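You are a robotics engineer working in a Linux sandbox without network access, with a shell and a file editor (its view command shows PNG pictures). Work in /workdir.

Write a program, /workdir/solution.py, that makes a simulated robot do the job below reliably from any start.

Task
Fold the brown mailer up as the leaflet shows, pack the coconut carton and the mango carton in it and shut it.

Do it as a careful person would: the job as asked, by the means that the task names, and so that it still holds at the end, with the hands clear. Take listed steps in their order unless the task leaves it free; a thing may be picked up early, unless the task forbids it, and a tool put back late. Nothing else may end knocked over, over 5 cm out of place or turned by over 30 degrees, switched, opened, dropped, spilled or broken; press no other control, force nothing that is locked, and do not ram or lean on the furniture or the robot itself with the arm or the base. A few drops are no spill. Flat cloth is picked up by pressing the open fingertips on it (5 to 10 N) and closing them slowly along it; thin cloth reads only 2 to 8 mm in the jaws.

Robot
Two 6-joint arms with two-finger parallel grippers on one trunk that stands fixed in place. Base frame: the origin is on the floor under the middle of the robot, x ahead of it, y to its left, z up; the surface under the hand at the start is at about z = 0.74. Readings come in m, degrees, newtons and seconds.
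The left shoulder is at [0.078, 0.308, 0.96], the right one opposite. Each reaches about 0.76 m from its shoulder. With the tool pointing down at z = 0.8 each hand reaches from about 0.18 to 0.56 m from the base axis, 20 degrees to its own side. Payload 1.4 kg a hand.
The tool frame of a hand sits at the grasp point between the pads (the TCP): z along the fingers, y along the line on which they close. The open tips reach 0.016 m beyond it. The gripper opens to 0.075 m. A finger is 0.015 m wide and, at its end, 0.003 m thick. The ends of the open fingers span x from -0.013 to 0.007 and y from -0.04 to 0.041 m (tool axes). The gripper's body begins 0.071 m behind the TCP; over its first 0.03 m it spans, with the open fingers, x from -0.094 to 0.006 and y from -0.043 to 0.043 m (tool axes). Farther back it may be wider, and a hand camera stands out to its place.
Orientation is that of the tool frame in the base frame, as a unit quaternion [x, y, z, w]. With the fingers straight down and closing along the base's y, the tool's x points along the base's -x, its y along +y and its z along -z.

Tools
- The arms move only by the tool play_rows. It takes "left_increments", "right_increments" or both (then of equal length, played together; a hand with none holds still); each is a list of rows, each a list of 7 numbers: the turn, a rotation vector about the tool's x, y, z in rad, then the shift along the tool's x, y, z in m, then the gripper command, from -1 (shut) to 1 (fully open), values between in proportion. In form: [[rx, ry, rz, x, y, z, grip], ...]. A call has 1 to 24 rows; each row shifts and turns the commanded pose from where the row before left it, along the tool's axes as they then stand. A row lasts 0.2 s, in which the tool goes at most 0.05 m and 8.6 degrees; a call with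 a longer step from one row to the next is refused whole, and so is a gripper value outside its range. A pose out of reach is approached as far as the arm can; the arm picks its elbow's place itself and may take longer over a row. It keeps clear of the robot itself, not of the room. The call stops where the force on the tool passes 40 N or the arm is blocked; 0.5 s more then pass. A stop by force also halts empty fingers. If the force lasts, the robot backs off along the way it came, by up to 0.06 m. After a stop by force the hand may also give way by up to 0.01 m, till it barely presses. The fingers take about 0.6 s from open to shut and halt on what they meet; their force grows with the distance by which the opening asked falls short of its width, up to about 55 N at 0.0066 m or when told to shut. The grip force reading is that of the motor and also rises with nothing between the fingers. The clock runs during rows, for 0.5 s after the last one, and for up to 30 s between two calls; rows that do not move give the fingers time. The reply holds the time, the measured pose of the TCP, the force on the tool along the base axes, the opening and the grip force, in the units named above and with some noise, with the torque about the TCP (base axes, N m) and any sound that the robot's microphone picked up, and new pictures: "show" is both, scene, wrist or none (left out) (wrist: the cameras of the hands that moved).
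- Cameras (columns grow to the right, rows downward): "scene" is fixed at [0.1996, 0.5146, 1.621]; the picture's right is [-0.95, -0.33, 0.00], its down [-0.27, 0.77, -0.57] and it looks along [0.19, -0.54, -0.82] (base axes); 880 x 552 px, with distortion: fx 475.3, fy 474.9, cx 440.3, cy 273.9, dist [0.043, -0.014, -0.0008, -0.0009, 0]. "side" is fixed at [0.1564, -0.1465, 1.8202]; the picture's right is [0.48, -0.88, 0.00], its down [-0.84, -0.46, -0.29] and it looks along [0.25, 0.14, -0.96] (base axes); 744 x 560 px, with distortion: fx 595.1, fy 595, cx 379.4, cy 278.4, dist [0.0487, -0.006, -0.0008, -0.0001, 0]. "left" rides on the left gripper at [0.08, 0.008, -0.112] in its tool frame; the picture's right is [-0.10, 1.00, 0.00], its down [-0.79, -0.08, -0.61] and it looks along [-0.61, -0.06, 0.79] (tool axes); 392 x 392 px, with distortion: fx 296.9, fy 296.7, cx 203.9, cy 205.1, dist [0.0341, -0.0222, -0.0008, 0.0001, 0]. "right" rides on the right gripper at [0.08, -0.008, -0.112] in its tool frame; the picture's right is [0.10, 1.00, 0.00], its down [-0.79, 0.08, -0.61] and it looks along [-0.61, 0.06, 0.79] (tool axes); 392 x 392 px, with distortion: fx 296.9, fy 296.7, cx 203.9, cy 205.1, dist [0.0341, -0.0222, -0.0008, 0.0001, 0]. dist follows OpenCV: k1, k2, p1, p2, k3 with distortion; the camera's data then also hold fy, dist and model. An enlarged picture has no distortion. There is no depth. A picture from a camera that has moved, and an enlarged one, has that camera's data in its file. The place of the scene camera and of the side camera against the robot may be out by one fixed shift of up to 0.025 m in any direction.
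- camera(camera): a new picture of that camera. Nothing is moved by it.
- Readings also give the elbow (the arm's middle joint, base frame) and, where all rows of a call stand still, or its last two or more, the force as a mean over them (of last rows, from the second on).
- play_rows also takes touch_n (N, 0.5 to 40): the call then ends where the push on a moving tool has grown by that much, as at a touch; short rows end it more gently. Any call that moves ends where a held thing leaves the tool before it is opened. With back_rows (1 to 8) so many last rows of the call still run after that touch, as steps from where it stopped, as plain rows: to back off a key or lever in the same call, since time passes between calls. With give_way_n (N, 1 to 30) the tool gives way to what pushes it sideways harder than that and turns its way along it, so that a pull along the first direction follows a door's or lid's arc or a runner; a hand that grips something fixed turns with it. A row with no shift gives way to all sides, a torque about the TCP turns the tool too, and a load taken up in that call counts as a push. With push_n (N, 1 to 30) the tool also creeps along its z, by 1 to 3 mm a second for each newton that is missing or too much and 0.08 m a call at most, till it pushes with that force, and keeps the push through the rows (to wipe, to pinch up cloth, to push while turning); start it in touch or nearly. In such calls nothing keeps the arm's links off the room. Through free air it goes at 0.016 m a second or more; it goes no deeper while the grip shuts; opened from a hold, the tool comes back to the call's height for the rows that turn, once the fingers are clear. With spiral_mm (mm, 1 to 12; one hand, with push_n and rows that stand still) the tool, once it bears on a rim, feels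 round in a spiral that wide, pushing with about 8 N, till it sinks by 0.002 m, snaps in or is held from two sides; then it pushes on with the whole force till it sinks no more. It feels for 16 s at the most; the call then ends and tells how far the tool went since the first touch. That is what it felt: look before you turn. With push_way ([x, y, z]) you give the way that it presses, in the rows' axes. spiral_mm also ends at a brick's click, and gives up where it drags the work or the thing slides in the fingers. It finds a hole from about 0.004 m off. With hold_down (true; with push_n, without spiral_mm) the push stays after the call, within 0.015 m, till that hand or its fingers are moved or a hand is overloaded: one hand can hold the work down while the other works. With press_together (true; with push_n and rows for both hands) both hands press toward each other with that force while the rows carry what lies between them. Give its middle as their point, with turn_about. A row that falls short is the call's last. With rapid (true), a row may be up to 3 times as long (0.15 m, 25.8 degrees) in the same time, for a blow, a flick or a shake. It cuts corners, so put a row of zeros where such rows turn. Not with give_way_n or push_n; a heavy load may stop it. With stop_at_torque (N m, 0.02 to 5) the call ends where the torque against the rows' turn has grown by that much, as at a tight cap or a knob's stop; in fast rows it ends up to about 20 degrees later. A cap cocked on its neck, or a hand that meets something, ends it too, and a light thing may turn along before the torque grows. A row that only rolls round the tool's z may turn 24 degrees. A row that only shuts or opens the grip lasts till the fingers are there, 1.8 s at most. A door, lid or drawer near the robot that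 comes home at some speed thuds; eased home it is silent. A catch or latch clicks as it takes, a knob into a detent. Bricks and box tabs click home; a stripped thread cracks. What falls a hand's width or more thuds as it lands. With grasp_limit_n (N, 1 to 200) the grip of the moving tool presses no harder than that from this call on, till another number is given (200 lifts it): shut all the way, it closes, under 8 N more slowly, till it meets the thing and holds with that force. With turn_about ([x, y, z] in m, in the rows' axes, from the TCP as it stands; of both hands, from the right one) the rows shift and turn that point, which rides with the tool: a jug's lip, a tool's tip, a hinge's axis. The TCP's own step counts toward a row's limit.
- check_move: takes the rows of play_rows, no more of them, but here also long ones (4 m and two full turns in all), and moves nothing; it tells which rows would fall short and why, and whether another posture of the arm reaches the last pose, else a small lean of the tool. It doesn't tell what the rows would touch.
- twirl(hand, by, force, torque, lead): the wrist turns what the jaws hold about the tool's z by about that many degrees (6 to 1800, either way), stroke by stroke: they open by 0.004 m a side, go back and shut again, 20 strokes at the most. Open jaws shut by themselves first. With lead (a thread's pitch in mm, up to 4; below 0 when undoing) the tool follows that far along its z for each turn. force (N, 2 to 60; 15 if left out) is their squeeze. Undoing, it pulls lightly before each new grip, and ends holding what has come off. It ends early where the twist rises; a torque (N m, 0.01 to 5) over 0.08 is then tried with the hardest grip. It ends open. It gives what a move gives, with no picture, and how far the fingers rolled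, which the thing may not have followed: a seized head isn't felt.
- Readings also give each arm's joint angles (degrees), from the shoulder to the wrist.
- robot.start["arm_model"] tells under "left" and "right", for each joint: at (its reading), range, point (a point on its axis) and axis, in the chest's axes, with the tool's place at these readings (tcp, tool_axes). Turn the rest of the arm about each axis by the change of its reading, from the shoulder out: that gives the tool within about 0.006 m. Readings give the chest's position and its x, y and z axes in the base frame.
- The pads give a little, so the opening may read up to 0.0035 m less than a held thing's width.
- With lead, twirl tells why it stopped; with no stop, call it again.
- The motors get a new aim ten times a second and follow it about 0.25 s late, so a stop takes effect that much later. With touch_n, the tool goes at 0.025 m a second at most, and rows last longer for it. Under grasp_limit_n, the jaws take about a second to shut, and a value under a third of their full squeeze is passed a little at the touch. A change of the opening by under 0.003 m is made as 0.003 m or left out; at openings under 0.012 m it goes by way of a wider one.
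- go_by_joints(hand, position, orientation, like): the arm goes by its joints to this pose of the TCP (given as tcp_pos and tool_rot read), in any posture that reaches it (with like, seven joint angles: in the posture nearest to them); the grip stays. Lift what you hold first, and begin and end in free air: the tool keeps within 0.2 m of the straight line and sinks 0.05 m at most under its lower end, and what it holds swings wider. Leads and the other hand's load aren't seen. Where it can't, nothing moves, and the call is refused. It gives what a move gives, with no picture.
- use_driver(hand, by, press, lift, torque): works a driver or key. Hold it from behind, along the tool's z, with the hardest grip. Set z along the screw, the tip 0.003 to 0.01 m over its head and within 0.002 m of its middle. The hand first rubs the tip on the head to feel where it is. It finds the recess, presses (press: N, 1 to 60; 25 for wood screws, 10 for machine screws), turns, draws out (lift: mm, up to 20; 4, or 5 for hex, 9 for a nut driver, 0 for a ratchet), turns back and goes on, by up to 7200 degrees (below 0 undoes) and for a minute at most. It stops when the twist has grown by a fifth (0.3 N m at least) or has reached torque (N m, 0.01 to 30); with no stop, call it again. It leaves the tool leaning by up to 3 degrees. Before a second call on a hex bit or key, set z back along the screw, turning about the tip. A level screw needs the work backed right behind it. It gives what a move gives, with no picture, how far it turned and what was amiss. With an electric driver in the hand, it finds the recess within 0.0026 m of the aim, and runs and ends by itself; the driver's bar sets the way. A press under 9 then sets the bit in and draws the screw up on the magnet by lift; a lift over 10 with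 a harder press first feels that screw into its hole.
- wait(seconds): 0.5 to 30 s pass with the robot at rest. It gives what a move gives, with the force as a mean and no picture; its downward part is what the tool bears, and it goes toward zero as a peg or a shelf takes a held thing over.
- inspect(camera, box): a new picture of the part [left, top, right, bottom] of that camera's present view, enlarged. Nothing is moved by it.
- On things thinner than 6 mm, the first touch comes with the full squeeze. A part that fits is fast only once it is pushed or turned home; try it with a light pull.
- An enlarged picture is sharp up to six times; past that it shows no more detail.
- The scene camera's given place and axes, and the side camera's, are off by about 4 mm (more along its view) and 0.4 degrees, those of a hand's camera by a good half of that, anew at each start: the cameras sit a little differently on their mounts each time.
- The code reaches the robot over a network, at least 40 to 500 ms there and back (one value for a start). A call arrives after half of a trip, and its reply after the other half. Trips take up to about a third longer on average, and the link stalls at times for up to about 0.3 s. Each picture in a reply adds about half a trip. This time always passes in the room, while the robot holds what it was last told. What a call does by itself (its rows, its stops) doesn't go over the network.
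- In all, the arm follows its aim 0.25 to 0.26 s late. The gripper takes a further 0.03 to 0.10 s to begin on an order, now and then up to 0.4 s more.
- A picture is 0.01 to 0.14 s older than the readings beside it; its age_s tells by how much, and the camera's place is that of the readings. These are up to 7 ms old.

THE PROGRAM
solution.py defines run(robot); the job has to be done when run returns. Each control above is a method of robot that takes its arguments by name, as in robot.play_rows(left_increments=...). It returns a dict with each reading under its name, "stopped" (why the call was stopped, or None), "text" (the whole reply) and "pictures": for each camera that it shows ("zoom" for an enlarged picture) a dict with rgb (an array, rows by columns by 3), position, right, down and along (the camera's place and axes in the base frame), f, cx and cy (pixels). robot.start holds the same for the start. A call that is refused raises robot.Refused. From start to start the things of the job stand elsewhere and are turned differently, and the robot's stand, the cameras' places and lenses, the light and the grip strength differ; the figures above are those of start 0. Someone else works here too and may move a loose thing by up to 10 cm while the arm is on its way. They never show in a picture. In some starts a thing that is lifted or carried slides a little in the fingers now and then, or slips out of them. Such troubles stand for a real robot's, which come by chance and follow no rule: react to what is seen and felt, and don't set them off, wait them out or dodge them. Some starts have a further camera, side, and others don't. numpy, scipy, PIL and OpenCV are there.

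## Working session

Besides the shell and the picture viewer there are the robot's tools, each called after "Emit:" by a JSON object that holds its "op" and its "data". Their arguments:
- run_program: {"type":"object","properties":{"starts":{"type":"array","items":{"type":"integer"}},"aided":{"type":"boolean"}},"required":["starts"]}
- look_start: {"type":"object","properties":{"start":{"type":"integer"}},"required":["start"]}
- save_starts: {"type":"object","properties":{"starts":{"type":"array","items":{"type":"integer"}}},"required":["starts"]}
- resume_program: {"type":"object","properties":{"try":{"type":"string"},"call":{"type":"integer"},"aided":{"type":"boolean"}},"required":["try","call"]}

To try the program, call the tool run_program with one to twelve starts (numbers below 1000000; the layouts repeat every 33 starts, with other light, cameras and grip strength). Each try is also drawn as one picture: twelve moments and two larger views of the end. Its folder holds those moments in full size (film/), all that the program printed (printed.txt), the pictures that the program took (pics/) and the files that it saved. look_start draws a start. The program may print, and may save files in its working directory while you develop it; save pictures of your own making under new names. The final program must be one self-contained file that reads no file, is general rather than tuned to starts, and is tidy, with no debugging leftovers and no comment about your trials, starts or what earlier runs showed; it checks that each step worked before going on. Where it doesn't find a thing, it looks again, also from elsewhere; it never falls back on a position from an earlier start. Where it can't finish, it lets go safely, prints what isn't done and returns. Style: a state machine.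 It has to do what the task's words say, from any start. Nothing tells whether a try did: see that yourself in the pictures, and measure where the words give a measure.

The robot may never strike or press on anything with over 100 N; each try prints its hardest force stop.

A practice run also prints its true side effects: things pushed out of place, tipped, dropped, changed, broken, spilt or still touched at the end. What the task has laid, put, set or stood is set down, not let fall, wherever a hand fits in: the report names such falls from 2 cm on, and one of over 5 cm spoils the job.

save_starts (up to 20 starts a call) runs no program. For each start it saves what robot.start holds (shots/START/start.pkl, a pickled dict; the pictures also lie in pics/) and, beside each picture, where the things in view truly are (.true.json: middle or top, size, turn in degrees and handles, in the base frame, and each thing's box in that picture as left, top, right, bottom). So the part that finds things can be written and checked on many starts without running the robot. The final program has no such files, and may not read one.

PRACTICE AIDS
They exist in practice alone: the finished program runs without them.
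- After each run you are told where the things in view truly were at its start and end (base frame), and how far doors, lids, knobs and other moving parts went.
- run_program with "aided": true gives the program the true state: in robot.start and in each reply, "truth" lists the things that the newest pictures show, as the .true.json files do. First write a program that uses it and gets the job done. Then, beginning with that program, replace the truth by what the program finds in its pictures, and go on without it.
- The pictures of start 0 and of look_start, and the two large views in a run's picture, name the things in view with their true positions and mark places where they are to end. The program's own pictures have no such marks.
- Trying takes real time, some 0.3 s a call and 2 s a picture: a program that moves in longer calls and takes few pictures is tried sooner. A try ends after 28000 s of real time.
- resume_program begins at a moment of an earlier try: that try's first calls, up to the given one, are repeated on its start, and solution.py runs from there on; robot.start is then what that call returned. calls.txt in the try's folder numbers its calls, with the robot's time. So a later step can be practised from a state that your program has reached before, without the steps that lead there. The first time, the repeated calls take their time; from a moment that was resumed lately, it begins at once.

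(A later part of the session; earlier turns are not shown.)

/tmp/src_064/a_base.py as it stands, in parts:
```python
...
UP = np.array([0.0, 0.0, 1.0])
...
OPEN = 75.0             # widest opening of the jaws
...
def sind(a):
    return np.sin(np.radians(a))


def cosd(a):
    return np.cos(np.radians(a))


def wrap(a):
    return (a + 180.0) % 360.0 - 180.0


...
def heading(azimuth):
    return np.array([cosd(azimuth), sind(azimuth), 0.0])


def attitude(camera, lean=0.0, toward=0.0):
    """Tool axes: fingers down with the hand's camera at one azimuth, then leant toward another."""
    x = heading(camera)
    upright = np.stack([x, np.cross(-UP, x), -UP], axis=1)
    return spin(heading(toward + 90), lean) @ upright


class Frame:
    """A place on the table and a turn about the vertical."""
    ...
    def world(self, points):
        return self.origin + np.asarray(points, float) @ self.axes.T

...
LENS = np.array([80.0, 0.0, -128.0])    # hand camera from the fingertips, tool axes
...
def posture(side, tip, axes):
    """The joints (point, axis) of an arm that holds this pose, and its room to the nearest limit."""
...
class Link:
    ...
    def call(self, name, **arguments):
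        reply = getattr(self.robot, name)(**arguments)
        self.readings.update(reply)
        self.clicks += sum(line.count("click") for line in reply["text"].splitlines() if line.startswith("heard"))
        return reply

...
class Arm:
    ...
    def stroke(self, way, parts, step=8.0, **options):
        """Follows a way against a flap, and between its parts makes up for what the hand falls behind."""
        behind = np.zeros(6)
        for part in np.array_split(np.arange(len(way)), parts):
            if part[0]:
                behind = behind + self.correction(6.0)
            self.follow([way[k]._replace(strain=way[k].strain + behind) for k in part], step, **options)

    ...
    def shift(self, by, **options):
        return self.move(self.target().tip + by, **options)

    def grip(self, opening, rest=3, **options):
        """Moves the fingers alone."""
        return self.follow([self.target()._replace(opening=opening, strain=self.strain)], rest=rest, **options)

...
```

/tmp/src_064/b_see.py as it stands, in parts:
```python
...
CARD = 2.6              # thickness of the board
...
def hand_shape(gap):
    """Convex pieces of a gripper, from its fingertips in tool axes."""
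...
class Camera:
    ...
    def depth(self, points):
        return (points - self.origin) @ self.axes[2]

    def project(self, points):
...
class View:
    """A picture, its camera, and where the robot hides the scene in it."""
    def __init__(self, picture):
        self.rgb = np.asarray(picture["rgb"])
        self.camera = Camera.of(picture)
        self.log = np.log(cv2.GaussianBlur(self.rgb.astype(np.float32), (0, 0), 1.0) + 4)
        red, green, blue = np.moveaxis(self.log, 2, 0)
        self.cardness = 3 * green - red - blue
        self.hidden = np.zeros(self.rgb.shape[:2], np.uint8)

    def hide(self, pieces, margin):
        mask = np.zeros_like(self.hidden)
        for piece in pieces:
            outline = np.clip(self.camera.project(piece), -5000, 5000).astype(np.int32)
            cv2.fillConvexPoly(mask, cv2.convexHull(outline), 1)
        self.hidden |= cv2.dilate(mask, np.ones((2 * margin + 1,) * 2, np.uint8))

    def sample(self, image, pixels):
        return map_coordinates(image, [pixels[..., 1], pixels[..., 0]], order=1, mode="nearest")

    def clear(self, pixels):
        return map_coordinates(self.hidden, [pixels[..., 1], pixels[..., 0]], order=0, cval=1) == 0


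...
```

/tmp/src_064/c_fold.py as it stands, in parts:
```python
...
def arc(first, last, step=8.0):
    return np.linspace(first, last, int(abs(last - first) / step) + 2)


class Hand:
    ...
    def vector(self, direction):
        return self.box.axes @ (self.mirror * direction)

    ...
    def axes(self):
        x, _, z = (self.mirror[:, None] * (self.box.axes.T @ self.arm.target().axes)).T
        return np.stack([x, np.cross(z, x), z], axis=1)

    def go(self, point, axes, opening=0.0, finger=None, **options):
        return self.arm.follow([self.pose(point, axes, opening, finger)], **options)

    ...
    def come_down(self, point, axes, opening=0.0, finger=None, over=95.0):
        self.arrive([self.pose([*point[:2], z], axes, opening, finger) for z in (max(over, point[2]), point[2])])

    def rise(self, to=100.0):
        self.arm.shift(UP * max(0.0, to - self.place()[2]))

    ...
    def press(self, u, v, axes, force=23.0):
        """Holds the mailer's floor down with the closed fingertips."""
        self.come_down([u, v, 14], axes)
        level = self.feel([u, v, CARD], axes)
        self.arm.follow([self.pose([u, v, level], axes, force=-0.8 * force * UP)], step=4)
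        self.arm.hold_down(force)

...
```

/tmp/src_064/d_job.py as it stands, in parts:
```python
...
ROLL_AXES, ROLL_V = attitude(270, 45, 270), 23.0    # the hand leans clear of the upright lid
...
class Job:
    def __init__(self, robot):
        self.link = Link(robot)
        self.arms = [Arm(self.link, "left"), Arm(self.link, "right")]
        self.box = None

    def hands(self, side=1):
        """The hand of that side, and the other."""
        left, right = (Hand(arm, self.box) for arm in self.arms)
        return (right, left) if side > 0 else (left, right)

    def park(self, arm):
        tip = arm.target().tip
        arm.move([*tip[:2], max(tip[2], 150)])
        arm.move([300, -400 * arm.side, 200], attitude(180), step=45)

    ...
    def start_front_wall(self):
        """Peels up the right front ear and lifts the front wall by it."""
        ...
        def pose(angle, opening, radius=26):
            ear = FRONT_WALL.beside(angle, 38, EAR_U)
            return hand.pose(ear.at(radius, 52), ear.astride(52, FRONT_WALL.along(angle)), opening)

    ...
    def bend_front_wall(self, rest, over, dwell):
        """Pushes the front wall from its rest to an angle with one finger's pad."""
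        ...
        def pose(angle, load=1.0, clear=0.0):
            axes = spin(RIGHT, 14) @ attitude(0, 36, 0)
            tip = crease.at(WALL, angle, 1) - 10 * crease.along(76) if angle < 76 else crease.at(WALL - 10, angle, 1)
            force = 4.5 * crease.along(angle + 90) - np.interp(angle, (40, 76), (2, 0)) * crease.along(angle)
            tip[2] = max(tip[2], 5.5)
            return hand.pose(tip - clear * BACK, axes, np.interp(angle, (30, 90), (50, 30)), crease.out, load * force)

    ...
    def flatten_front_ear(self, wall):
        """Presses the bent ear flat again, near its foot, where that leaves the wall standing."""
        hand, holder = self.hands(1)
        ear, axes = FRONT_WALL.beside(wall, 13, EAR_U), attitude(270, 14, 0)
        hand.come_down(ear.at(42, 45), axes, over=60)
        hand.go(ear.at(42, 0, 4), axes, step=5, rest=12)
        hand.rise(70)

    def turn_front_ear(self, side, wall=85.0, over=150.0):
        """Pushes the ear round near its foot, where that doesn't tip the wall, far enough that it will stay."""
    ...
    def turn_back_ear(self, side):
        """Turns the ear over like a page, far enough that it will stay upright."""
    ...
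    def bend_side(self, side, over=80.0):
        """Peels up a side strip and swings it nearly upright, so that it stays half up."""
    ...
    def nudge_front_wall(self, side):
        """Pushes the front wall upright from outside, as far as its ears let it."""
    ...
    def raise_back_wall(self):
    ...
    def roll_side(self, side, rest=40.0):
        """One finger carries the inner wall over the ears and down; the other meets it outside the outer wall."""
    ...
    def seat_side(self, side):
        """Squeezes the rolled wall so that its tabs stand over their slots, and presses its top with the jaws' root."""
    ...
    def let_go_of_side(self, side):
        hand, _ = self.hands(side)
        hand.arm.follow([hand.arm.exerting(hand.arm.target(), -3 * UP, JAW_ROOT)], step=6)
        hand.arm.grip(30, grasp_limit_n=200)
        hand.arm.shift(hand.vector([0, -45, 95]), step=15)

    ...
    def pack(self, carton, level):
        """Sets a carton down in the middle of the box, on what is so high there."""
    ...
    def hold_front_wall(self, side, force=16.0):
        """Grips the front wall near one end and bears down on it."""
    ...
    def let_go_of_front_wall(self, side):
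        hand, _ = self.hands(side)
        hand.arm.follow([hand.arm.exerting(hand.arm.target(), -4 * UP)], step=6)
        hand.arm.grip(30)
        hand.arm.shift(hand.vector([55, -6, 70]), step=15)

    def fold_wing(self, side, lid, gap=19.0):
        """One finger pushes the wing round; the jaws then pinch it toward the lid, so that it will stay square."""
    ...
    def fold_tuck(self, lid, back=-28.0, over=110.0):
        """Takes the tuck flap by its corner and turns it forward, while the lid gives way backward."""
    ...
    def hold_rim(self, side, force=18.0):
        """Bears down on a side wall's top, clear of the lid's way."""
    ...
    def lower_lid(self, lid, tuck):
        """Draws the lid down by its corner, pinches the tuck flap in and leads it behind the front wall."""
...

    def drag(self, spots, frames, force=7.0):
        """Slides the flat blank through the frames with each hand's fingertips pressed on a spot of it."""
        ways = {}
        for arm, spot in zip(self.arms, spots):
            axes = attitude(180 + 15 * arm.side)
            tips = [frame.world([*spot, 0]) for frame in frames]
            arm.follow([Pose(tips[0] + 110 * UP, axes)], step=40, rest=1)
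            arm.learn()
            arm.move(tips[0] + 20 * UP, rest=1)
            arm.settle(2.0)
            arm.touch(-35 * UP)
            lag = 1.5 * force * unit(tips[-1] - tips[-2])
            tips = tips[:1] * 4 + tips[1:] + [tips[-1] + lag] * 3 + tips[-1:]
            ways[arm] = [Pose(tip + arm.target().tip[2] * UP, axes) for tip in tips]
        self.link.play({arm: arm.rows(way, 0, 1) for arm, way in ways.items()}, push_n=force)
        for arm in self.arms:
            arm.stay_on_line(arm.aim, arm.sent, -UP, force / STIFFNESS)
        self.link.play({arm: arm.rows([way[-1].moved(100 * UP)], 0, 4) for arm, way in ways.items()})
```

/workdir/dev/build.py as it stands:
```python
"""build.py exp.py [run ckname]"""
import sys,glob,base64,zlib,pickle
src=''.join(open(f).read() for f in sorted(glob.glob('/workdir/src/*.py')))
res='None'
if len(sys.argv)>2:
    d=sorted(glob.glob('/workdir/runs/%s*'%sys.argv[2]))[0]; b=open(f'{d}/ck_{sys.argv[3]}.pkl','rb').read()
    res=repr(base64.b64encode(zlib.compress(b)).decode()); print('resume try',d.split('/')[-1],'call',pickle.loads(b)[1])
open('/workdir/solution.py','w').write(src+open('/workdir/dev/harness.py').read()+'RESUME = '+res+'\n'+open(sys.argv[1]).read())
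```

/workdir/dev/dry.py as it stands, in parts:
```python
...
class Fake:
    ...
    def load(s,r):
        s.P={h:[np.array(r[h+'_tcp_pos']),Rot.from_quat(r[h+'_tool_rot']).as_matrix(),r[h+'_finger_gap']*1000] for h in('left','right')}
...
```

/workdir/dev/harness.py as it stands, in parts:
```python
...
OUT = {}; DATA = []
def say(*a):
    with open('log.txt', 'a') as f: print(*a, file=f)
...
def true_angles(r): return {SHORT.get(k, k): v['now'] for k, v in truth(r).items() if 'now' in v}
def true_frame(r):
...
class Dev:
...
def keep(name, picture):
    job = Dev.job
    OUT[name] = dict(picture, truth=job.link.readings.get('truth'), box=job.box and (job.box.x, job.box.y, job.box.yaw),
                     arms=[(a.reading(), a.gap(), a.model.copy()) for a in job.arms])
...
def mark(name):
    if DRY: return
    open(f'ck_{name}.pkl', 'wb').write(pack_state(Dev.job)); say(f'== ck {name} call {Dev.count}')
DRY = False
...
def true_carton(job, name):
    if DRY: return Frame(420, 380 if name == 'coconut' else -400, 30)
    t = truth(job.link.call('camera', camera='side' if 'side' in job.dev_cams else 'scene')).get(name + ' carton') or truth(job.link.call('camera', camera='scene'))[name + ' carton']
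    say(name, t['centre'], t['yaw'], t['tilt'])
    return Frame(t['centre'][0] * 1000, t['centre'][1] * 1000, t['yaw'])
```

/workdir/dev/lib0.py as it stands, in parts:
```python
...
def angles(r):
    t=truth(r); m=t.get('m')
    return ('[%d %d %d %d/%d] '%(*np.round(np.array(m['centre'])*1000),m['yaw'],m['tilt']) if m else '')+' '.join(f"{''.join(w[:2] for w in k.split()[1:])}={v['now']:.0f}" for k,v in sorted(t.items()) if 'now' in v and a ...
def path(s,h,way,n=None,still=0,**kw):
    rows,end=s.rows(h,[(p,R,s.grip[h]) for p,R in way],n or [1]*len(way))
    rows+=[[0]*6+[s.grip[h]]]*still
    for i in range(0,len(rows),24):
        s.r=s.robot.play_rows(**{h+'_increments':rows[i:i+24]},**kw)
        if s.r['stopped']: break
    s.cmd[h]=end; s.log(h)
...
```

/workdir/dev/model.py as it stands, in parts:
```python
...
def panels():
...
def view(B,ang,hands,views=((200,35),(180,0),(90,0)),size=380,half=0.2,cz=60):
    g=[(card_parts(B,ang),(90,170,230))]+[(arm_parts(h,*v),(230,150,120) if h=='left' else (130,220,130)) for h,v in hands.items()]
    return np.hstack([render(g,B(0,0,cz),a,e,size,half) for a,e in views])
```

```bash
cd /workdir; cat > /tmp/g10.py <<'EOF'
import sys,pickle,itertools; sys.path.insert(0,'/workdir/dev')
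exec(open('/workdir/src/a_base.py').read()); exec(open('/workdir/src/b_see.py').read())
CUBE=np.array(list(itertools.product((-1,1),repeat=3)),float)
def shape(side,tip,axes):
    J,rm=posture(side,tip,axes); pts=[p for p,_ in J[1:5]]+[tip+axes@[-44,0,-100],tip+axes@LENS]
    return [np.vstack([a+r*CUBE,b+r*CUBE]) for a,b,r in zip(pts,pts[1:],(40,38,38,32,14))]+list(tip+hand_shape(75)@axes.T),rm
X,Y=np.meshgrid(np.arange(270,720,15.),np.arange(-540,541,15.)); G=np.stack([X,Y,0*X],-1).reshape(-1,3)
G=G[np.abs(G[:,1])<np.interp(G[:,0],(300,600),(480,540))]
C=[]
for az,r,z in ((100,260,220),(80,260,220),(80,420,200),(60,400,200),(0,260,220),(-30,260,220),(110,400,200),(125,300,220)):
    C.append((az,r,z))
H={}
for s in range(33):
    p=pickle.load(open(f'/workdir/shots/{s}/start.pkl','rb'))['pictures']['scene']
    v=View(p); px=v.camera.project(G); inview=v.clear(px)
    for c in C:
        v.hidden[:]=0
        for side in (1,-1):
            az=-side*c[0]; tip=np.array([60,-300*side,c[2]])+c[1]*heading(az); P,rm=shape(side,tip,attitude(180+az)); v.hide(P,4)
        H[s,c]=~v.clear(px)&inview
        if s==0: print(c,rm)
    H[s,'out']=(~inview).mean()
print('out of view',np.round([H[s,'out'] for s in range(33)],2))
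for c in C: print(c,np.mean([H[s,c].mean() for s in range(33)]).round(3),np.max([H[s,c].mean() for s in range(33)]).round(3))
for a,b in itertools.combinations(C,2):
    m=[(H[s,a]&H[s,b]).mean() for s in range(33)]
    if np.max(m)<0.03: print(a,b,np.mean(m).round(3),np.max(m).round(3))
EOF
python /tmp/g10.py
```

```text
(100, 260, 220) 13.24686211799343
(80, 260, 220) 13.24686211799343
(80, 420, 200) -2.711879443670256
(60, 400, 200) 3.199643128482208
(0, 260, 220) 13.24686211799343
(-30, 260, 220) 13.24686211799343
(110, 400, 200) 3.1996431284821796
(125, 300, 220) 11.424508846921313
out of view [0.   0.09 0.09 0.22 0.01 0.   0.   0.   0.13 0.   0.25 0.18 0.17 0.
 0.   0.01 0.07 0.1  0.03 0.23 0.23 0.   0.   0.07 0.04 0.   0.13 0.
 0.   0.   0.02 0.   0.  ]
(100, 260, 220) 0.002 0.074
(80, 260, 220) 0.032 0.517
(80, 420, 200) 0.018 0.389
(60, 400, 200) 0.127 0.696
(0, 260, 220) 0.29 0.585
(-30, 260, 220) 0.25 0.435
(110, 400, 200) 0.0 0.0
(125, 300, 220) 0.0 0.0
(100, 260, 220) (80, 420, 200) 0.0 0.013
(100, 260, 220) (110, 400, 200) 0.0 0.0
(100, 260, 220) (125, 300, 220) 0.0 0.0
(80, 260, 220) (110, 400, 200) 0.0 0.0
(80, 260, 220) (125, 300, 220) 0.0 0.0
(80, 420, 200) (0, 260, 220) 0.0 0.013
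(80, 420, 200) (-30, 260, 220) 0.0 0.002
(80, 420, 200) (110, 400, 200) 0.0 0.0
(80, 420, 200) (125, 300, 220) 0.0 0.0
(60, 400, 200) (110, 400, 200) 0.0 0.0
(60, 400, 200) (125, 300, 220) 0.0 0.0
(0, 260, 220) (110, 400, 200) 0.0 0.0
(0, 260, 220) (125, 300, 220) 0.0 0.0
(-30, 260, 220) (110, 400, 200) 0.0 0.0
(-30, 260, 220) (125, 300, 220) 0.0 0.0
(110, 400, 200) (125, 300, 220) 0.0 0.0
```

```bash
cd /workdir; python - <<'EOF'
import cv2,numpy as np
ims=[cv2.resize(cv2.imread(f'shots/{s}/pics/000_scene.png'),(440,276)) for s in (28,32,22,24,14,5,9,30,16)]
cv2.imwrite('/tmp/a.png',np.vstack([np.hstack(ims[i:i+3]) for i in range(0,9,3)]))
EOF
```

```text
(no output)
```

View /tmp/a.png

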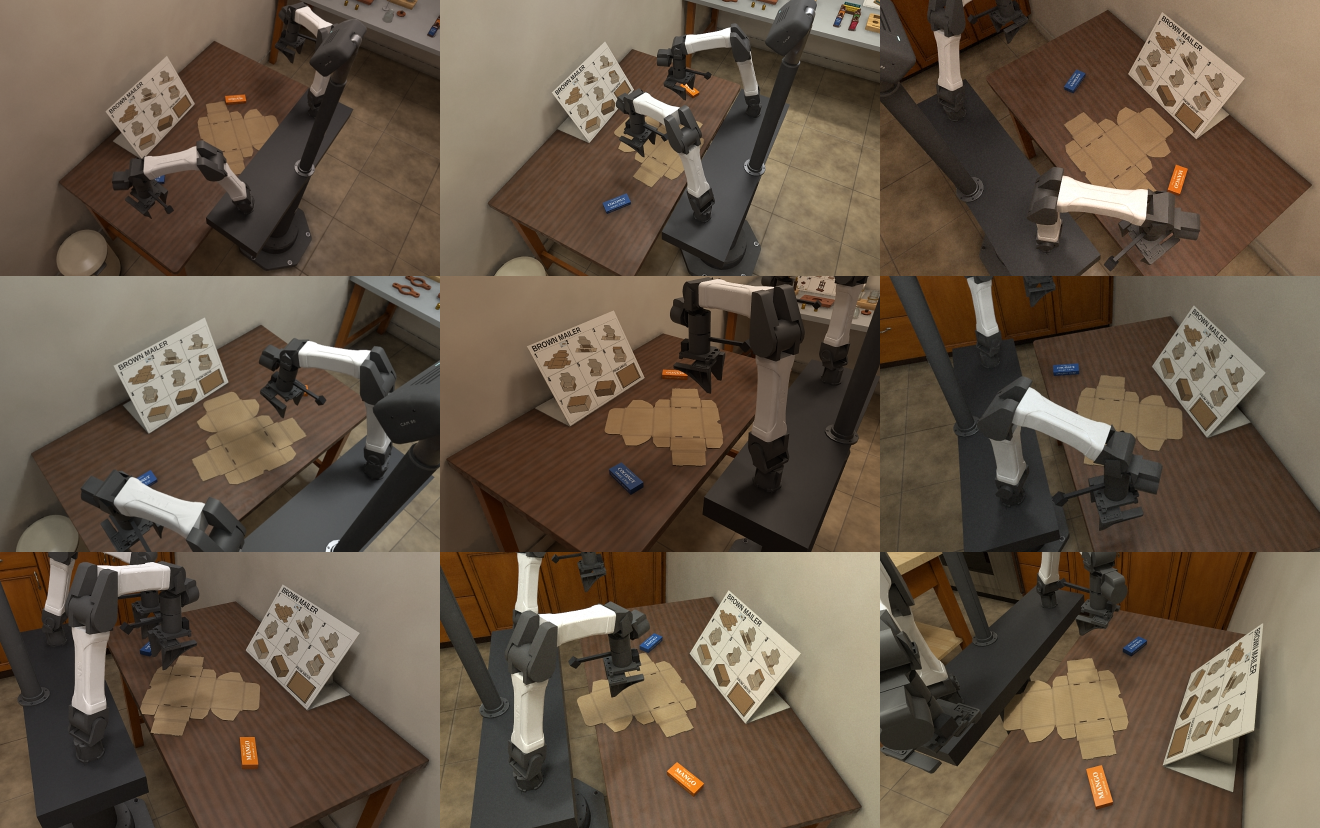

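```bash
cd /workdir; python - <<'EOF'
s=open('src/b_see.py').read()
# split: view part / calibration part stay; add shapes
s=s.replace('''        self.cardness = 3 * green - red - blue
''','''        self.likeness = {"mailer": 3 * green - red - blue, "coconut": blue - red, "mango": red - blue + (green - blue) / 2}
        self.cardness = self.likeness["mailer"]
''')
s+='''

# ---------------------------------------------------------------- things made of flat panels

def whole(half):
    return half + [(-u, v) for u, v in half[::-1]]


EAR_OUTLINE = [(89.5, 60.4), (139, 60.4), (142.5, 64), (142.5, 102), (118, 116.5), (89.5, 118.5)]
# The mailer's panels as they lie in the blank: parent, place of the crease, outline.
MIDDLE_PANELS = {
    "floor": (None, 0.0, whole([(93.2, -56.5), (93.2, 56.5)])),
    "front": ("floor", -56.5, whole([(90.5, -120.3), (90.5, -56.5)])),
    "back": ("floor", 56.5, whole([(90.5, 56.5), (90.5, 119.4)])),
    "lid": ("back", 119.4, whole([(82.5, 119.4), (82.5, 229.8)])),
    "tuck": ("lid", 229.1, whole([(77, 229.1), (77, 266), (75, 275), (70, 282), (62, 286), (55, 287)])),
}
SIDE_PANELS = {
    "outer": ("floor", 93.2, [(93.2, -58.4), (157.3, -58.4), (157.3, 58.4), (93.2, 58.4)]),
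    "rim": ("outer", 156.3, [(156.3, -54.5), (163, -54.3), (163, 54.3), (156.3, 54.5)]),
    "inner": ("rim", 163.0, [(163, -54.3), (224.8, -51.2), (224.8, 51.2), (163, 54.3)]),
    "front ear": ("front", 89.5, [(u, -v) for u, v in EAR_OUTLINE]),
    "back ear": ("back", 89.5, EAR_OUTLINE),
    "wing": ("lid", 82.0, [(82, 122), (100, 128.5), (110, 136), (120, 146), (128, 157), (136, 170), (136, 205),
                           (82, 224.5)]),
}


class Shape:
    """Convex panels, each with an outline in its own plane."""

    def __init__(self, name, outlines, thickness):
        self.name, self.thickness = name, thickness
        self.sides, samples = [], []
        for index, outline in enumerate(outlines):
            corners = np.array(outline, float)
            runs = np.roll(corners, -1, axis=0) - corners
            normals = runs[:, ::-1] * [1, -1] / np.linalg.norm(runs, axis=1, keepdims=True)
            normals *= np.sign(normals[0] @ (corners[0] - corners.mean(axis=0)))
            self.sides.append((normals, (normals * corners).sum(axis=1)))
            for corner, run, normal in zip(corners, runs, normals):
                count = int(np.linalg.norm(run) / 4)
                samples += [(index, *(corner + run * (k + 0.5) / count), 0, *normal, 0) for k in range(count)]
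        samples = np.array(samples)
        self.owner, self.points, self.normals = samples[:, 0].astype(int), samples[:, 1:4], samples[:, 4:]

    def places(self, frame, angles):
        """Each panel's axes and origin in the world."""
        axes, origins = (np.array(each) for each in zip(*self.layout(angles)))
        return frame.axes @ axes, frame.world(origins)

    def hits(self, places, eye, points):
        """Where the ray to each point first meets a panel, as a share of the way there."""
        first = np.full(len(points), np.inf)
        for (normals, offsets), axes, origin in zip(self.sides, *places):
            start, rays = (eye - origin) @ axes, (points - eye) @ axes
            share = -start[2] / np.where(np.abs(rays[:, 2]) < 1e-6, 1e-6, rays[:, 2])
            inside = ((start[:2] + share[:, None] * rays[:, :2]) @ normals.T < offsets + 0.5).all(axis=1)
            first = np.where(inside & (share > 0), np.minimum(first, share), first)
        return first

    def edges(self, frame, angles, eye):
        """The edge points that are seen from an eye and have something else behind them."""
        places = self.places(frame, angles)
        axes, origins = places[0][self.owner], places[1][self.owner]
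        points = origins + np.einsum("nij,nj->ni", axes, self.points)
        normals, faces = np.einsum("nij,nj->ni", axes, self.normals), axes[:, :, 2]
        distance = np.linalg.norm(points - eye, axis=1)
        outward = np.cross(points - eye, np.cross(faces, normals))
        length = np.linalg.norm(outward, axis=1)
        outward *= (np.sign((outward * normals).sum(axis=1)) / (length + 1e-9))[:, None]
        lift = np.sign((outward * faces).sum(axis=1)) * self.thickness / 2
        lift[(points[:, 2] < self.thickness) & (faces[:, 2] > 0.99)] = self.thickness / 2
        points = points + lift[:, None] * faces
        front, behind = (self.hits(places, eye, points + k * outward) for k in (0, 3))
        gap = (behind - 1) * distance
        seen = ((front - 1) * distance > -5) & (gap > 6) & (length > 0.3 * distance)
        return Edges(self.owner[seen], (self.points + lift[:, None] * UP)[seen], points[seen], outward[seen],
                     np.isinf(gap[seen]))


class Edges(NamedTuple):
    """Edge points: their panel, place on it and in the world, outward way, and whether the room is behind."""
    owner: np.ndarray
    local: np.ndarray
    points: np.ndarray
    outward: np.ndarray
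    free: np.ndarray


class Mailer(Shape):
    """Its creases are named by their flap and its side: 1 right, -1 left, 0 middle."""

    def __init__(self):
        self.panels = {(name, 0): panel for name, panel in MIDDLE_PANELS.items()}
        self.panels.update({(name, side): (parent, side * crease, [(side * u, v) for u, v in outline])
                            for side in (1, -1) for name, (parent, crease, outline) in SIDE_PANELS.items()})
        super().__init__("mailer", [outline for _, _, outline in self.panels.values()], CARD)

    def layout(self, angles):
        places = {}
        for (name, side), (parent, crease, _) in self.panels.items():
            axes, origin = places.get((parent, side)) or places.get((parent, 0), (np.eye(3), CARD / 2 * UP))
            angle = angles.get((name, side), 0.0) * np.sign(crease)
            c, s = cosd(angle), sind(angle)
            turn = np.array([[c, 0, -s], [0, 1, 0], [s, 0, c]] if side else [[1, 0, 0], [0, c, -s], [0, s, c]])
            point = crease * np.eye(3)[0 if side else 1]
            places[name, side] = axes @ turn, origin + axes @ (point - turn @ point)
        return places.values()


class Carton(Shape):
    SIZE = np.array([108.0, 46.0, 21.0])

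    def __init__(self, name):
        self.faces, outlines = [], []
        for order in ((0, 1, 2), (1, 2, 0), (2, 0, 1)):
            (a, b, c), axes = self.SIZE[list(order)] / 2, np.eye(3)[:, order]
            for sign in (1, -1):
                self.faces.append((axes, sign * c * axes[:, 2] + self.SIZE[2] / 2 * UP))
                outlines.append(whole([(a, -b), (a, b)]))
        super().__init__(name, outlines, 0.0)

    def layout(self, angles):
        return self.faces


MAILER = Mailer()
CARTONS = {name: Carton(name) for name in ("coconut", "mango")}


def search(view, shape, angles, frame, reach, turns, cell=4.0):
    """The frame, within a reach and turns of this one, at which a thing's outline best shows; and how well."""
    eye, steps = view.camera.origin, int(reach / cell)
    half = steps + int(480 / cell)
    spots = frame.origin + cell * np.stack([*np.mgrid[-half:half + 1, -half:half + 1], np.zeros((2 * half + 1,) * 2)], -1)
    pixels = view.camera.project(spots)
    top = view.sample(view.likeness[shape.name], pixels).astype(np.float32)
    top[~view.clear(pixels) | (view.camera.depth(spots) < 50)] = np.nan
    best = (-np.inf, frame)
    for turn in turns:
        edges = shape.edges(Frame(frame.x, frame.y, frame.yaw + turn), angles, eye)
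        every = np.flatnonzero(edges.free & (edges.points[:, 2] < 0.5 * eye[2]))
        every = every[::len(every) // 120 + 1]
        cells = []
        for offset in (-1.3 * cell, 1.3 * cell):
            rays = edges.points[every] + offset * edges.outward[every] - eye
            ground = eye - rays * eye[2] / rays[:, 2:] - frame.origin
            cells.append(np.clip(np.rint(ground[:, :2] / cell).astype(int) + half - steps, 0, 2 * (half - steps)))
        score = np.zeros((2 * steps + 1,) * 2)
        for (a, b), (c, d) in zip(*cells):
            step = top[a:a + len(score), b:b + len(score)] - top[c:c + len(score), d:d + len(score)]
            score += np.nan_to_num(np.clip(step / shape.contrast, -1, 1)) / len(every)
        x, y = cell * (np.array(np.unravel_index(score.argmax(), score.shape)) - steps)
        best = max(best, (score.max(), Frame(frame.x + x, frame.y + y, frame.yaw + turn)), key=lambda each: each[0])
    return best[::-1]
'''
s=s.replace('''    """Its creases are named by their flap and its side: 1 right, -1 left, 0 middle."""
''','''    """Its creases are named by their flap and its side: 1 right, -1 left, 0 middle."""
    contrast = 0.3
''').replace('''    SIZE = np.array([108.0, 46.0, 21.0])
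''','''    SIZE = np.array([108.0, 46.0, 21.0])
    contrast = 0.9
''')
open('src/b_see.py','w').write(s)
EOF
cat > /tmp/p1.py <<'EOF'
import sys,pickle,time; sys.path.insert(0,'/workdir/dev'); from lay import *
for f in 'a_base','b_see': exec(open(f'/workdir/src/{f}.py').read())
class R: pass
for s in map(int,sys.argv[1:]):
    r=R(); r.start=pickle.load(open(f'/workdir/shots/{s}/start.pkl','rb')); v=View(r.start['pictures']['scene']); L=lay(s); t=time.time(); out=[]
    f,q=search(v,MAILER,{},Frame(440,0,0),280,np.arange(0,360,5),6)
    f,q=search(v,MAILER,{},f,16,np.arange(-4,4.1,1),2.5)
    out.append('%4d %4d %4d q%.2f'%(f.x-L[0][0],f.y-L[0][1],wrap(f.yaw-L[0][2]),q)); off=np.array([f.x-L[0][0],f.y-L[0][1]])
    for n,l,y in(('coconut',L[1],300),('mango',L[2],-300)):
        f,q=search(v,CARTONS[n],{},Frame(480,y,0),330,np.arange(0,180,10),5)
        f,q=search(v,CARTONS[n],{},f,24,np.arange(-10,10.1,2),2.5)
        out.append('%4d %4d %4d q%.2f'%(f.x-l[0]-off[0],f.y-l[1]-off[1],wrap(2*(f.yaw-l[2]))/2,q))
    print(s,' | '.join(out),'%.1fs'%(time.time()-t))
EOF
(python /tmp/p1.py $(seq 0 16) > /tmp/o1 & python /tmp/p1.py $(seq 17 32) > /tmp/o2; wait); cat /tmp/o1 /tmp/o2
```

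```text
0  -12   -6    0 q0.82 |    3    1    0 q0.86 |    0    0   -3 q0.90 1.0s
1    1   -7    0 q0.75 |    0    3    0 q0.98 |    2   -8    0 q0.91 1.0s
2  -13   -7    0 q0.86 |    1    5   -1 q0.87 |   -1  -14    2 q0.88 1.0s
3    4  -11    0 q0.97 |    1    4    1 q0.80 |    2   -3    1 q0.94 1.0s
4   14  -28    0 q0.85 |   -3    8    2 q0.82 |    6   -7   -4 q0.69 1.0s
5   11   17    0 q0.62 |    0    6    1 q0.90 |  383  202   77 q0.26 1.0s
6   13  -26    1 q0.46 |    4    6    0 q0.95 |    7  -27   -2 q0.93 1.0s
7   12    8   -1 q0.96 |    2    4    1 q0.82 |    4   -2    2 q0.87 1.0s
8   14  -21    0 q0.77 |    0    6    0 q0.92 |    4  -13    0 q0.89 1.0s
9   -1    6    0 q0.94 |  -24   12   32 q0.38 |    0   -5   -1 q0.99 1.0s
10    6   20    0 q0.92 |    2    8    0 q0.92 |    2   -3    1 q1.00 1.0s
11  -10    1    0 q0.85 |   -3    5    0 q0.86 |    0   -3   -1 q1.00 1.0s
12   -3   14    0 q0.93 |   -2    8    1 q0.91 |    0   -3    2 q1.00 1.0s
13    4   17    0 q0.72 |   -1    9   -1 q0.91 |    0   -8    1 q1.00 1.0s
14   14  -14    0 q0.96 |    1    6   -1 q0.92 |    4   -4    1 q0.72 1.0s
15   19  -18    1 q0.74 |   -9    5    0 q0.86 |    3  -13    2 q0.97 1.0s
16   -1   12    0 q0.87 |   -4   10   -1 q0.77 |    1   -4    2 q0.92 1.0s
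17    6    6   -1 q0.87 |   -2    9   -1 q0.84 |   -2   -6    0 q0.98 1.1s
18   -1    1   -1 q0.72 |    2    5   -1 q0.95 |  241 -209  -16 q0.41 1.0s
19   -1   18    0 q0.83 |   -1    8    0 q0.93 |    3   -5    3 q0.98 1.0s
20    0    9    0 q0.70 |    1    9   -1 q0.96 |    5   -4   -2 q0.99 1.0s
21   14   12    0 q0.62 |    0   10   -1 q0.46 |   -1   -5    0 q0.98 1.0s
22    0    5   -1 q0.80 |    1   -1    0 q0.87 |    3   -4    0 q0.94 1.0s
23    6  -10    0 q0.83 |    0    2    0 q0.82 |   -4   -3   -2 q0.51 1.0s
24    8   -7    0 q0.94 |    3    2   -5 q0.41 | -305  146   57 q0.57 1.0s
25    6   -1    0 q0.86 |    0    0   -6 q0.28 |    1   -6   -2 q0.91 1.0s
26   -5   12    0 q0.69 |    5    1    0 q0.98 |    5   -6   -1 q1.00 1.0s
27   -1  -10    0 q0.87 |    2    3    1 q0.91 | -265  394  -48 q0.52 1.0s
28   22  -20    0 q0.62 |  -15  260  -37 q0.37 |    7   -5    3 q0.79 1.0s
29   -1    4   -1 q0.95 |    1    3   -1 q0.94 |   -1    0    0 q0.93 1.0s
30   -4    8    1 q0.75 |   -1    5    3 q0.82 |    3   -4    3 q0.97 1.0s
31    6   12   -1 q0.79 |   -2    6    0 q0.87 |    0   -5   -1 q0.97 1.0s
32    3   -2    1 q0.59 |    3    3   -1 q0.79 |    2  -12   -4 q0.67 1.0s
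```

```bash
cd /workdir; cat > /tmp/full.py <<'EOF'
def look(job, side, label, both=True):
    """dev: pictures from the look-outs, belief from the truth"""
    hand = job.hands(side)[0]
    tall = job.angles.get(('back', 0), 0) > 45
    for k, (p, cam) in enumerate((((140, -70, 140), 305), ((175, -30, 150) if tall else (150, 10, 140), 5))):
        if DRY or both or k == 0:
            hand.go(p, attitude(cam), OPEN, rest=2)
            if not DRY: keep(f'{label}_{k}', dict(job.link.call('camera', camera=hand.arm.name)['pictures'][hand.arm.name], arm=side))
    if DRY:
        if label == 'back': job.angles['back', 0] = 89
        return
    r = job.link.readings
    for cam in (hand.arm.name, 'scene', 'side'):
        if cam != hand.arm.name: r = job.link.call('camera', camera=cam)
        job.box = true_frame(r) or job.box
        for k, v in true_angles(r).items():
            name = {'out': 'outer', 'top': 'rim', 'in': 'inner', 'fe': 'front ear', 'be': 'back ear', 'w': 'wing'}.get(k[:-1])
            job.angles[(name, 1 if k[-1] == 'R' else -1) if name else (k, 0)] = v
        if true_frame(r) and len(true_angles(r)) >= 9: break
    for k in range(2):
        if f'{label}_{k}' in OUT: OUT[f'{label}_{k}'].update(frame=(job.box.x, job.box.y, job.box.yaw), angles=dict(job.angles))
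    say(label, '[%.0f %.0f %.0f]' % (job.box.x, job.box.y, job.box.yaw), ' '.join(f"{k[0].replace(' ', '_')}{' +-'[k[1]].strip()}={v:.0f}" for k, v in sorted(job.angles.items()) if abs(v - Dev.said.get(k, 0)) > 1.5))
    Dev.said = dict(job.angles)
Dev.said = {}
def A(job, name, side, default):
    return default if DRY else job.angles.get((name, side), default)
def s_front(job):
    job.start_front_wall(); look(job, 1, 'started')
    job.flatten_front_ear(A(job, 'front', 0, 15)); look(job, 1, 'flat')
    job.bend_front_wall(A(job, 'front', 0, 10), 154, 7); look(job, 1, 'wall')
def s_right(job):
    hand, holder = job.hands(1)
    holder.rise(40); holder.press(55, 28, attitude(270, 10, 0))
    job.turn_front_ear(1, A(job, 'front', 0, 87)); look(job, 1, 'feR')
    job.turn_back_ear(1); look(job, 1, 'beR')
    job.bend_side(1); look(job, 1, 'stripR')
def s_left(job):
    hand, holder = job.hands(1)
    holder.rise(100); holder.go([150, -20, 140], attitude(270))
    hand.go([50, -28, 150], attitude(270, 16, 270))
    hand.press(50, -28, attitude(270, 16, 270)); look(job, -1, 'swap')
    job.turn_front_ear(-1, A(job, 'front', 0, 85)); look(job, -1, 'feL')
    job.turn_back_ear(-1); look(job, -1, 'beL')
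def s_back(job):
    hand, holder = job.hands(1)
    holder.go([130, 80, 110], attitude(270))
    job.raise_back_wall(); job.angles['back', 0] = 89; look(job, 1, 'back')
    job.nudge_front_wall(1); look(job, 1, 'nudged')
def s_rollR(job):
    job.hands(1)[0].go([130, -30, 150], attitude(270, 30, 270), 75)
    job.roll_side(1, A(job, 'outer', 1, 35)); job.seat_side(1)
def s_rollL(job):
    hand = job.hands(-1)[0]
    hand.arm.grip(46); hand.arm.shift(hand.vector([5, -30, 80])); look(job, -1, 'seatedR')
    job.bend_side(-1); look(job, -1, 'stripL')
    hand = job.hands(-1)[0]; hand.go([130, -30, 150], attitude(270, 30, 270), 75)
    job.roll_side(-1, A(job, 'outer', -1, 35)); job.seat_side(-1)
    job.let_go_of_side(1); job.let_go_of_side(-1)
    job.hands(1)[0].go([260, -20, 170], attitude(0, 40, 0), 56); look(job, -1, 'sides')
def s_pack(job):
    for k, name in enumerate(('coconut', 'mango')):
        if not DRY: job.pack(true_carton(job, name), CARD + 21 * k)
        look(job, 2 * k - 1, 'packed' + name)
        job.hands(2 * k - 1)[0].go([260, -20, 170], attitude(0, 40, 0), 56)
def s_wings(job):
    for side in (-1, 1):
        job.hold_front_wall(-side); look(job, side, 'held%d' % side)
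        job.fold_wing(side, A(job, 'lid', 0, 0)); look(job, side, 'wing%d' % side)
        if side < 0: job.let_go_of_front_wall(1); job.hands(1)[0].go([200, -40, 170], attitude(0, 30, 0), 56)
    job.fold_tuck(A(job, 'lid', 0, 0)); look(job, 1, 'tuck')
    job.let_go_of_front_wall(-1); look(job, -1, 'free')
def s_shut(job):
    job.hands(-1)[0].go([150, -20, 150], attitude(270, 35, 0), 0)
    job.hold_rim(-1); look(job, 1, 'rim')
    job.hands(1)[0].go([150, -20, 240], attitude(0, 35, 0), 30)
    job.lower_lid(A(job, 'lid', 0, -6), A(job, 'tuck', 0, 60))
    job.hands(1)[0].rise(130); look(job, 1, 'low')
    job.press_lid(); look(job, 1, 'shut')
    hand = job.hands(-1)[0]; hand.arm.shift(hand.vector([60, 0, 90])); look(job, 1, 'end')
STEPS = [s_front, s_right, s_left, s_back, s_rollR, s_rollL, s_pack, s_wings, s_shut]
def steps(job, first=0, last=99):
    for step in STEPS[first:last]:
        step(job); mark(step.__name__[2:])
EOF
python - <<'EOF'
s=open('/workdir/src/d_job.py').read()
b=s.index('    def drag(self')
s=s[:b]+'''    def press_lid(self):
        """Presses the lid home near its front edge."""
        hand, _ = self.hands(1)
        axes = attitude(0, 16, 0)
        hand.come_down([0, -34, 100], axes, over=125)
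        hand.arm.stroke([hand.pose([0, -34, height], axes, force=-2 * UP) for height in arc(92, 67, 3)], 3, 4, rest=2)
        self.link.call("wait", seconds=4)
        hand.rise(130)

'''+s[b:]
s=s.replace("        self.box = None\n","        self.box = None\n        self.angles = {}\n")
open('/workdir/src/d_job.py','w').write(s)
EOF
cat /tmp/full.py > /tmp/e9.py; cat >> /tmp/e9.py <<'EOF'
def experiment(job):
    for a in job.arms: job.park(a)
    job.link.clicks = 5; job.link.__class__.clicks = 0
    Job.seat_side = lambda s, side: s.hands(side)[0].go([90, 23, 18], ROLL_AXES, 9)
    steps(job)
EOF
python dev/build.py /tmp/e9.py; for a in "378 0" "345 0" "405 0"; do echo "#### $a"; python dev/dry.py $a | cut -c1-170 | awk '/^--/{print;n=0;next}{if(n++<4)print}' ; done
```

```text
#### 378 0
-- front
call 76 ['r'] {'TABLE': (1, 'f-1_1')}
call 77 ['r'] {'TABLE': (3, 'f-1_1')}
-- right
call 109 ['l'] {'HANDS': (10, ('f-1_4', 'j5'))}
call 119 ['l'] {'HANDS': (3, ('f-1_4', 'j5'))}
-- left
call 121 ['l'] {'HANDS': (7, ('f-1_4', 'j5'))}
-- back
-- rollR
call 177 ['l'] {'TABLE': (1, 'f+1_1')}
call 178 ['l'] {'TABLE': (3, 'f+1_1')}
call 197 ['l'] {'HANDS': (11, ('j5', 'j5'))}
call 198 ['l'] {'HANDS': (11, ('j5', 'j5'))}
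-- rollL
-- pack
-- wings
-- shut
calls 307 time 700
#### 345 0
call 10 ['r'] {'SLAB': (0, ('cam', 'slab'))}
call 11 ['r'] {'SLAB': (3, ('cam', 'slab'))}
call 12 ['r'] {'SLAB': (0, ('cam', 'slab'))}
call 13 ['r'] {'SLAB': (0, ('cam', 'slab'))}
-- front
call 48 ['r'] {'SLAB': (0, ('cam', 'slab'))}
call 49 ['r'] {'SLAB': (0, ('cam', 'slab'))}
call 76 ['r'] {'TABLE': (1, 'f-1_1')}
call 77 ['r'] {'TABLE': (3, 'f-1_1')}
-- right
call 91 ['r'] {'SLAB': (10, ('cam', 'slab'))}
call 92 ['r'] {'SLAB': (10, ('cam', 'slab'))}
call 93 ['r'] {'SLAB': (10, ('cam', 'slab'))}
call 96 ['l'] {'HANDS': (6, ('f-1_4', 'j5'))}
-- left
call 121 ['l'] {'HANDS': (2, ('f-1_5', 'j5'))}
-- back
-- rollR
call 169 ['l'] {'SLAB': (0, ('cam', 'slab'))}
call 170 ['l'] {'SLAB': (11, ('cam', 'slab'))}
call 177 ['l'] {'TABLE': (1, 'f+1_1')}
call 178 ['l'] {'TABLE': (3, 'f+1_1')}
-- rollL
-- pack
call 259 ['r'] {'ROOM': (3, array([ 47.,  32., 150., -85.,  76., -84.]))}
-- wings
-- shut
calls 307 time 700
#### 405 0
-- front
call 76 ['r'] {'TABLE': (1, 'f-1_1')}
call 77 ['r'] {'TABLE': (3, 'f-1_1')}
-- right
call 119 ['l'] {'HANDS': (8, ('f-1_4', 'j5'))}
-- left
call 121 ['l'] {'HANDS': (11, ('f-1_4', 'j5'))}
-- back
-- rollR
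call 177 ['l'] {'TABLE': (1, 'f+1_1')}
call 178 ['l'] {'TABLE': (3, 'f+1_1')}
-- rollL
-- pack
-- wings
-- shut
calls 307 time 700
```

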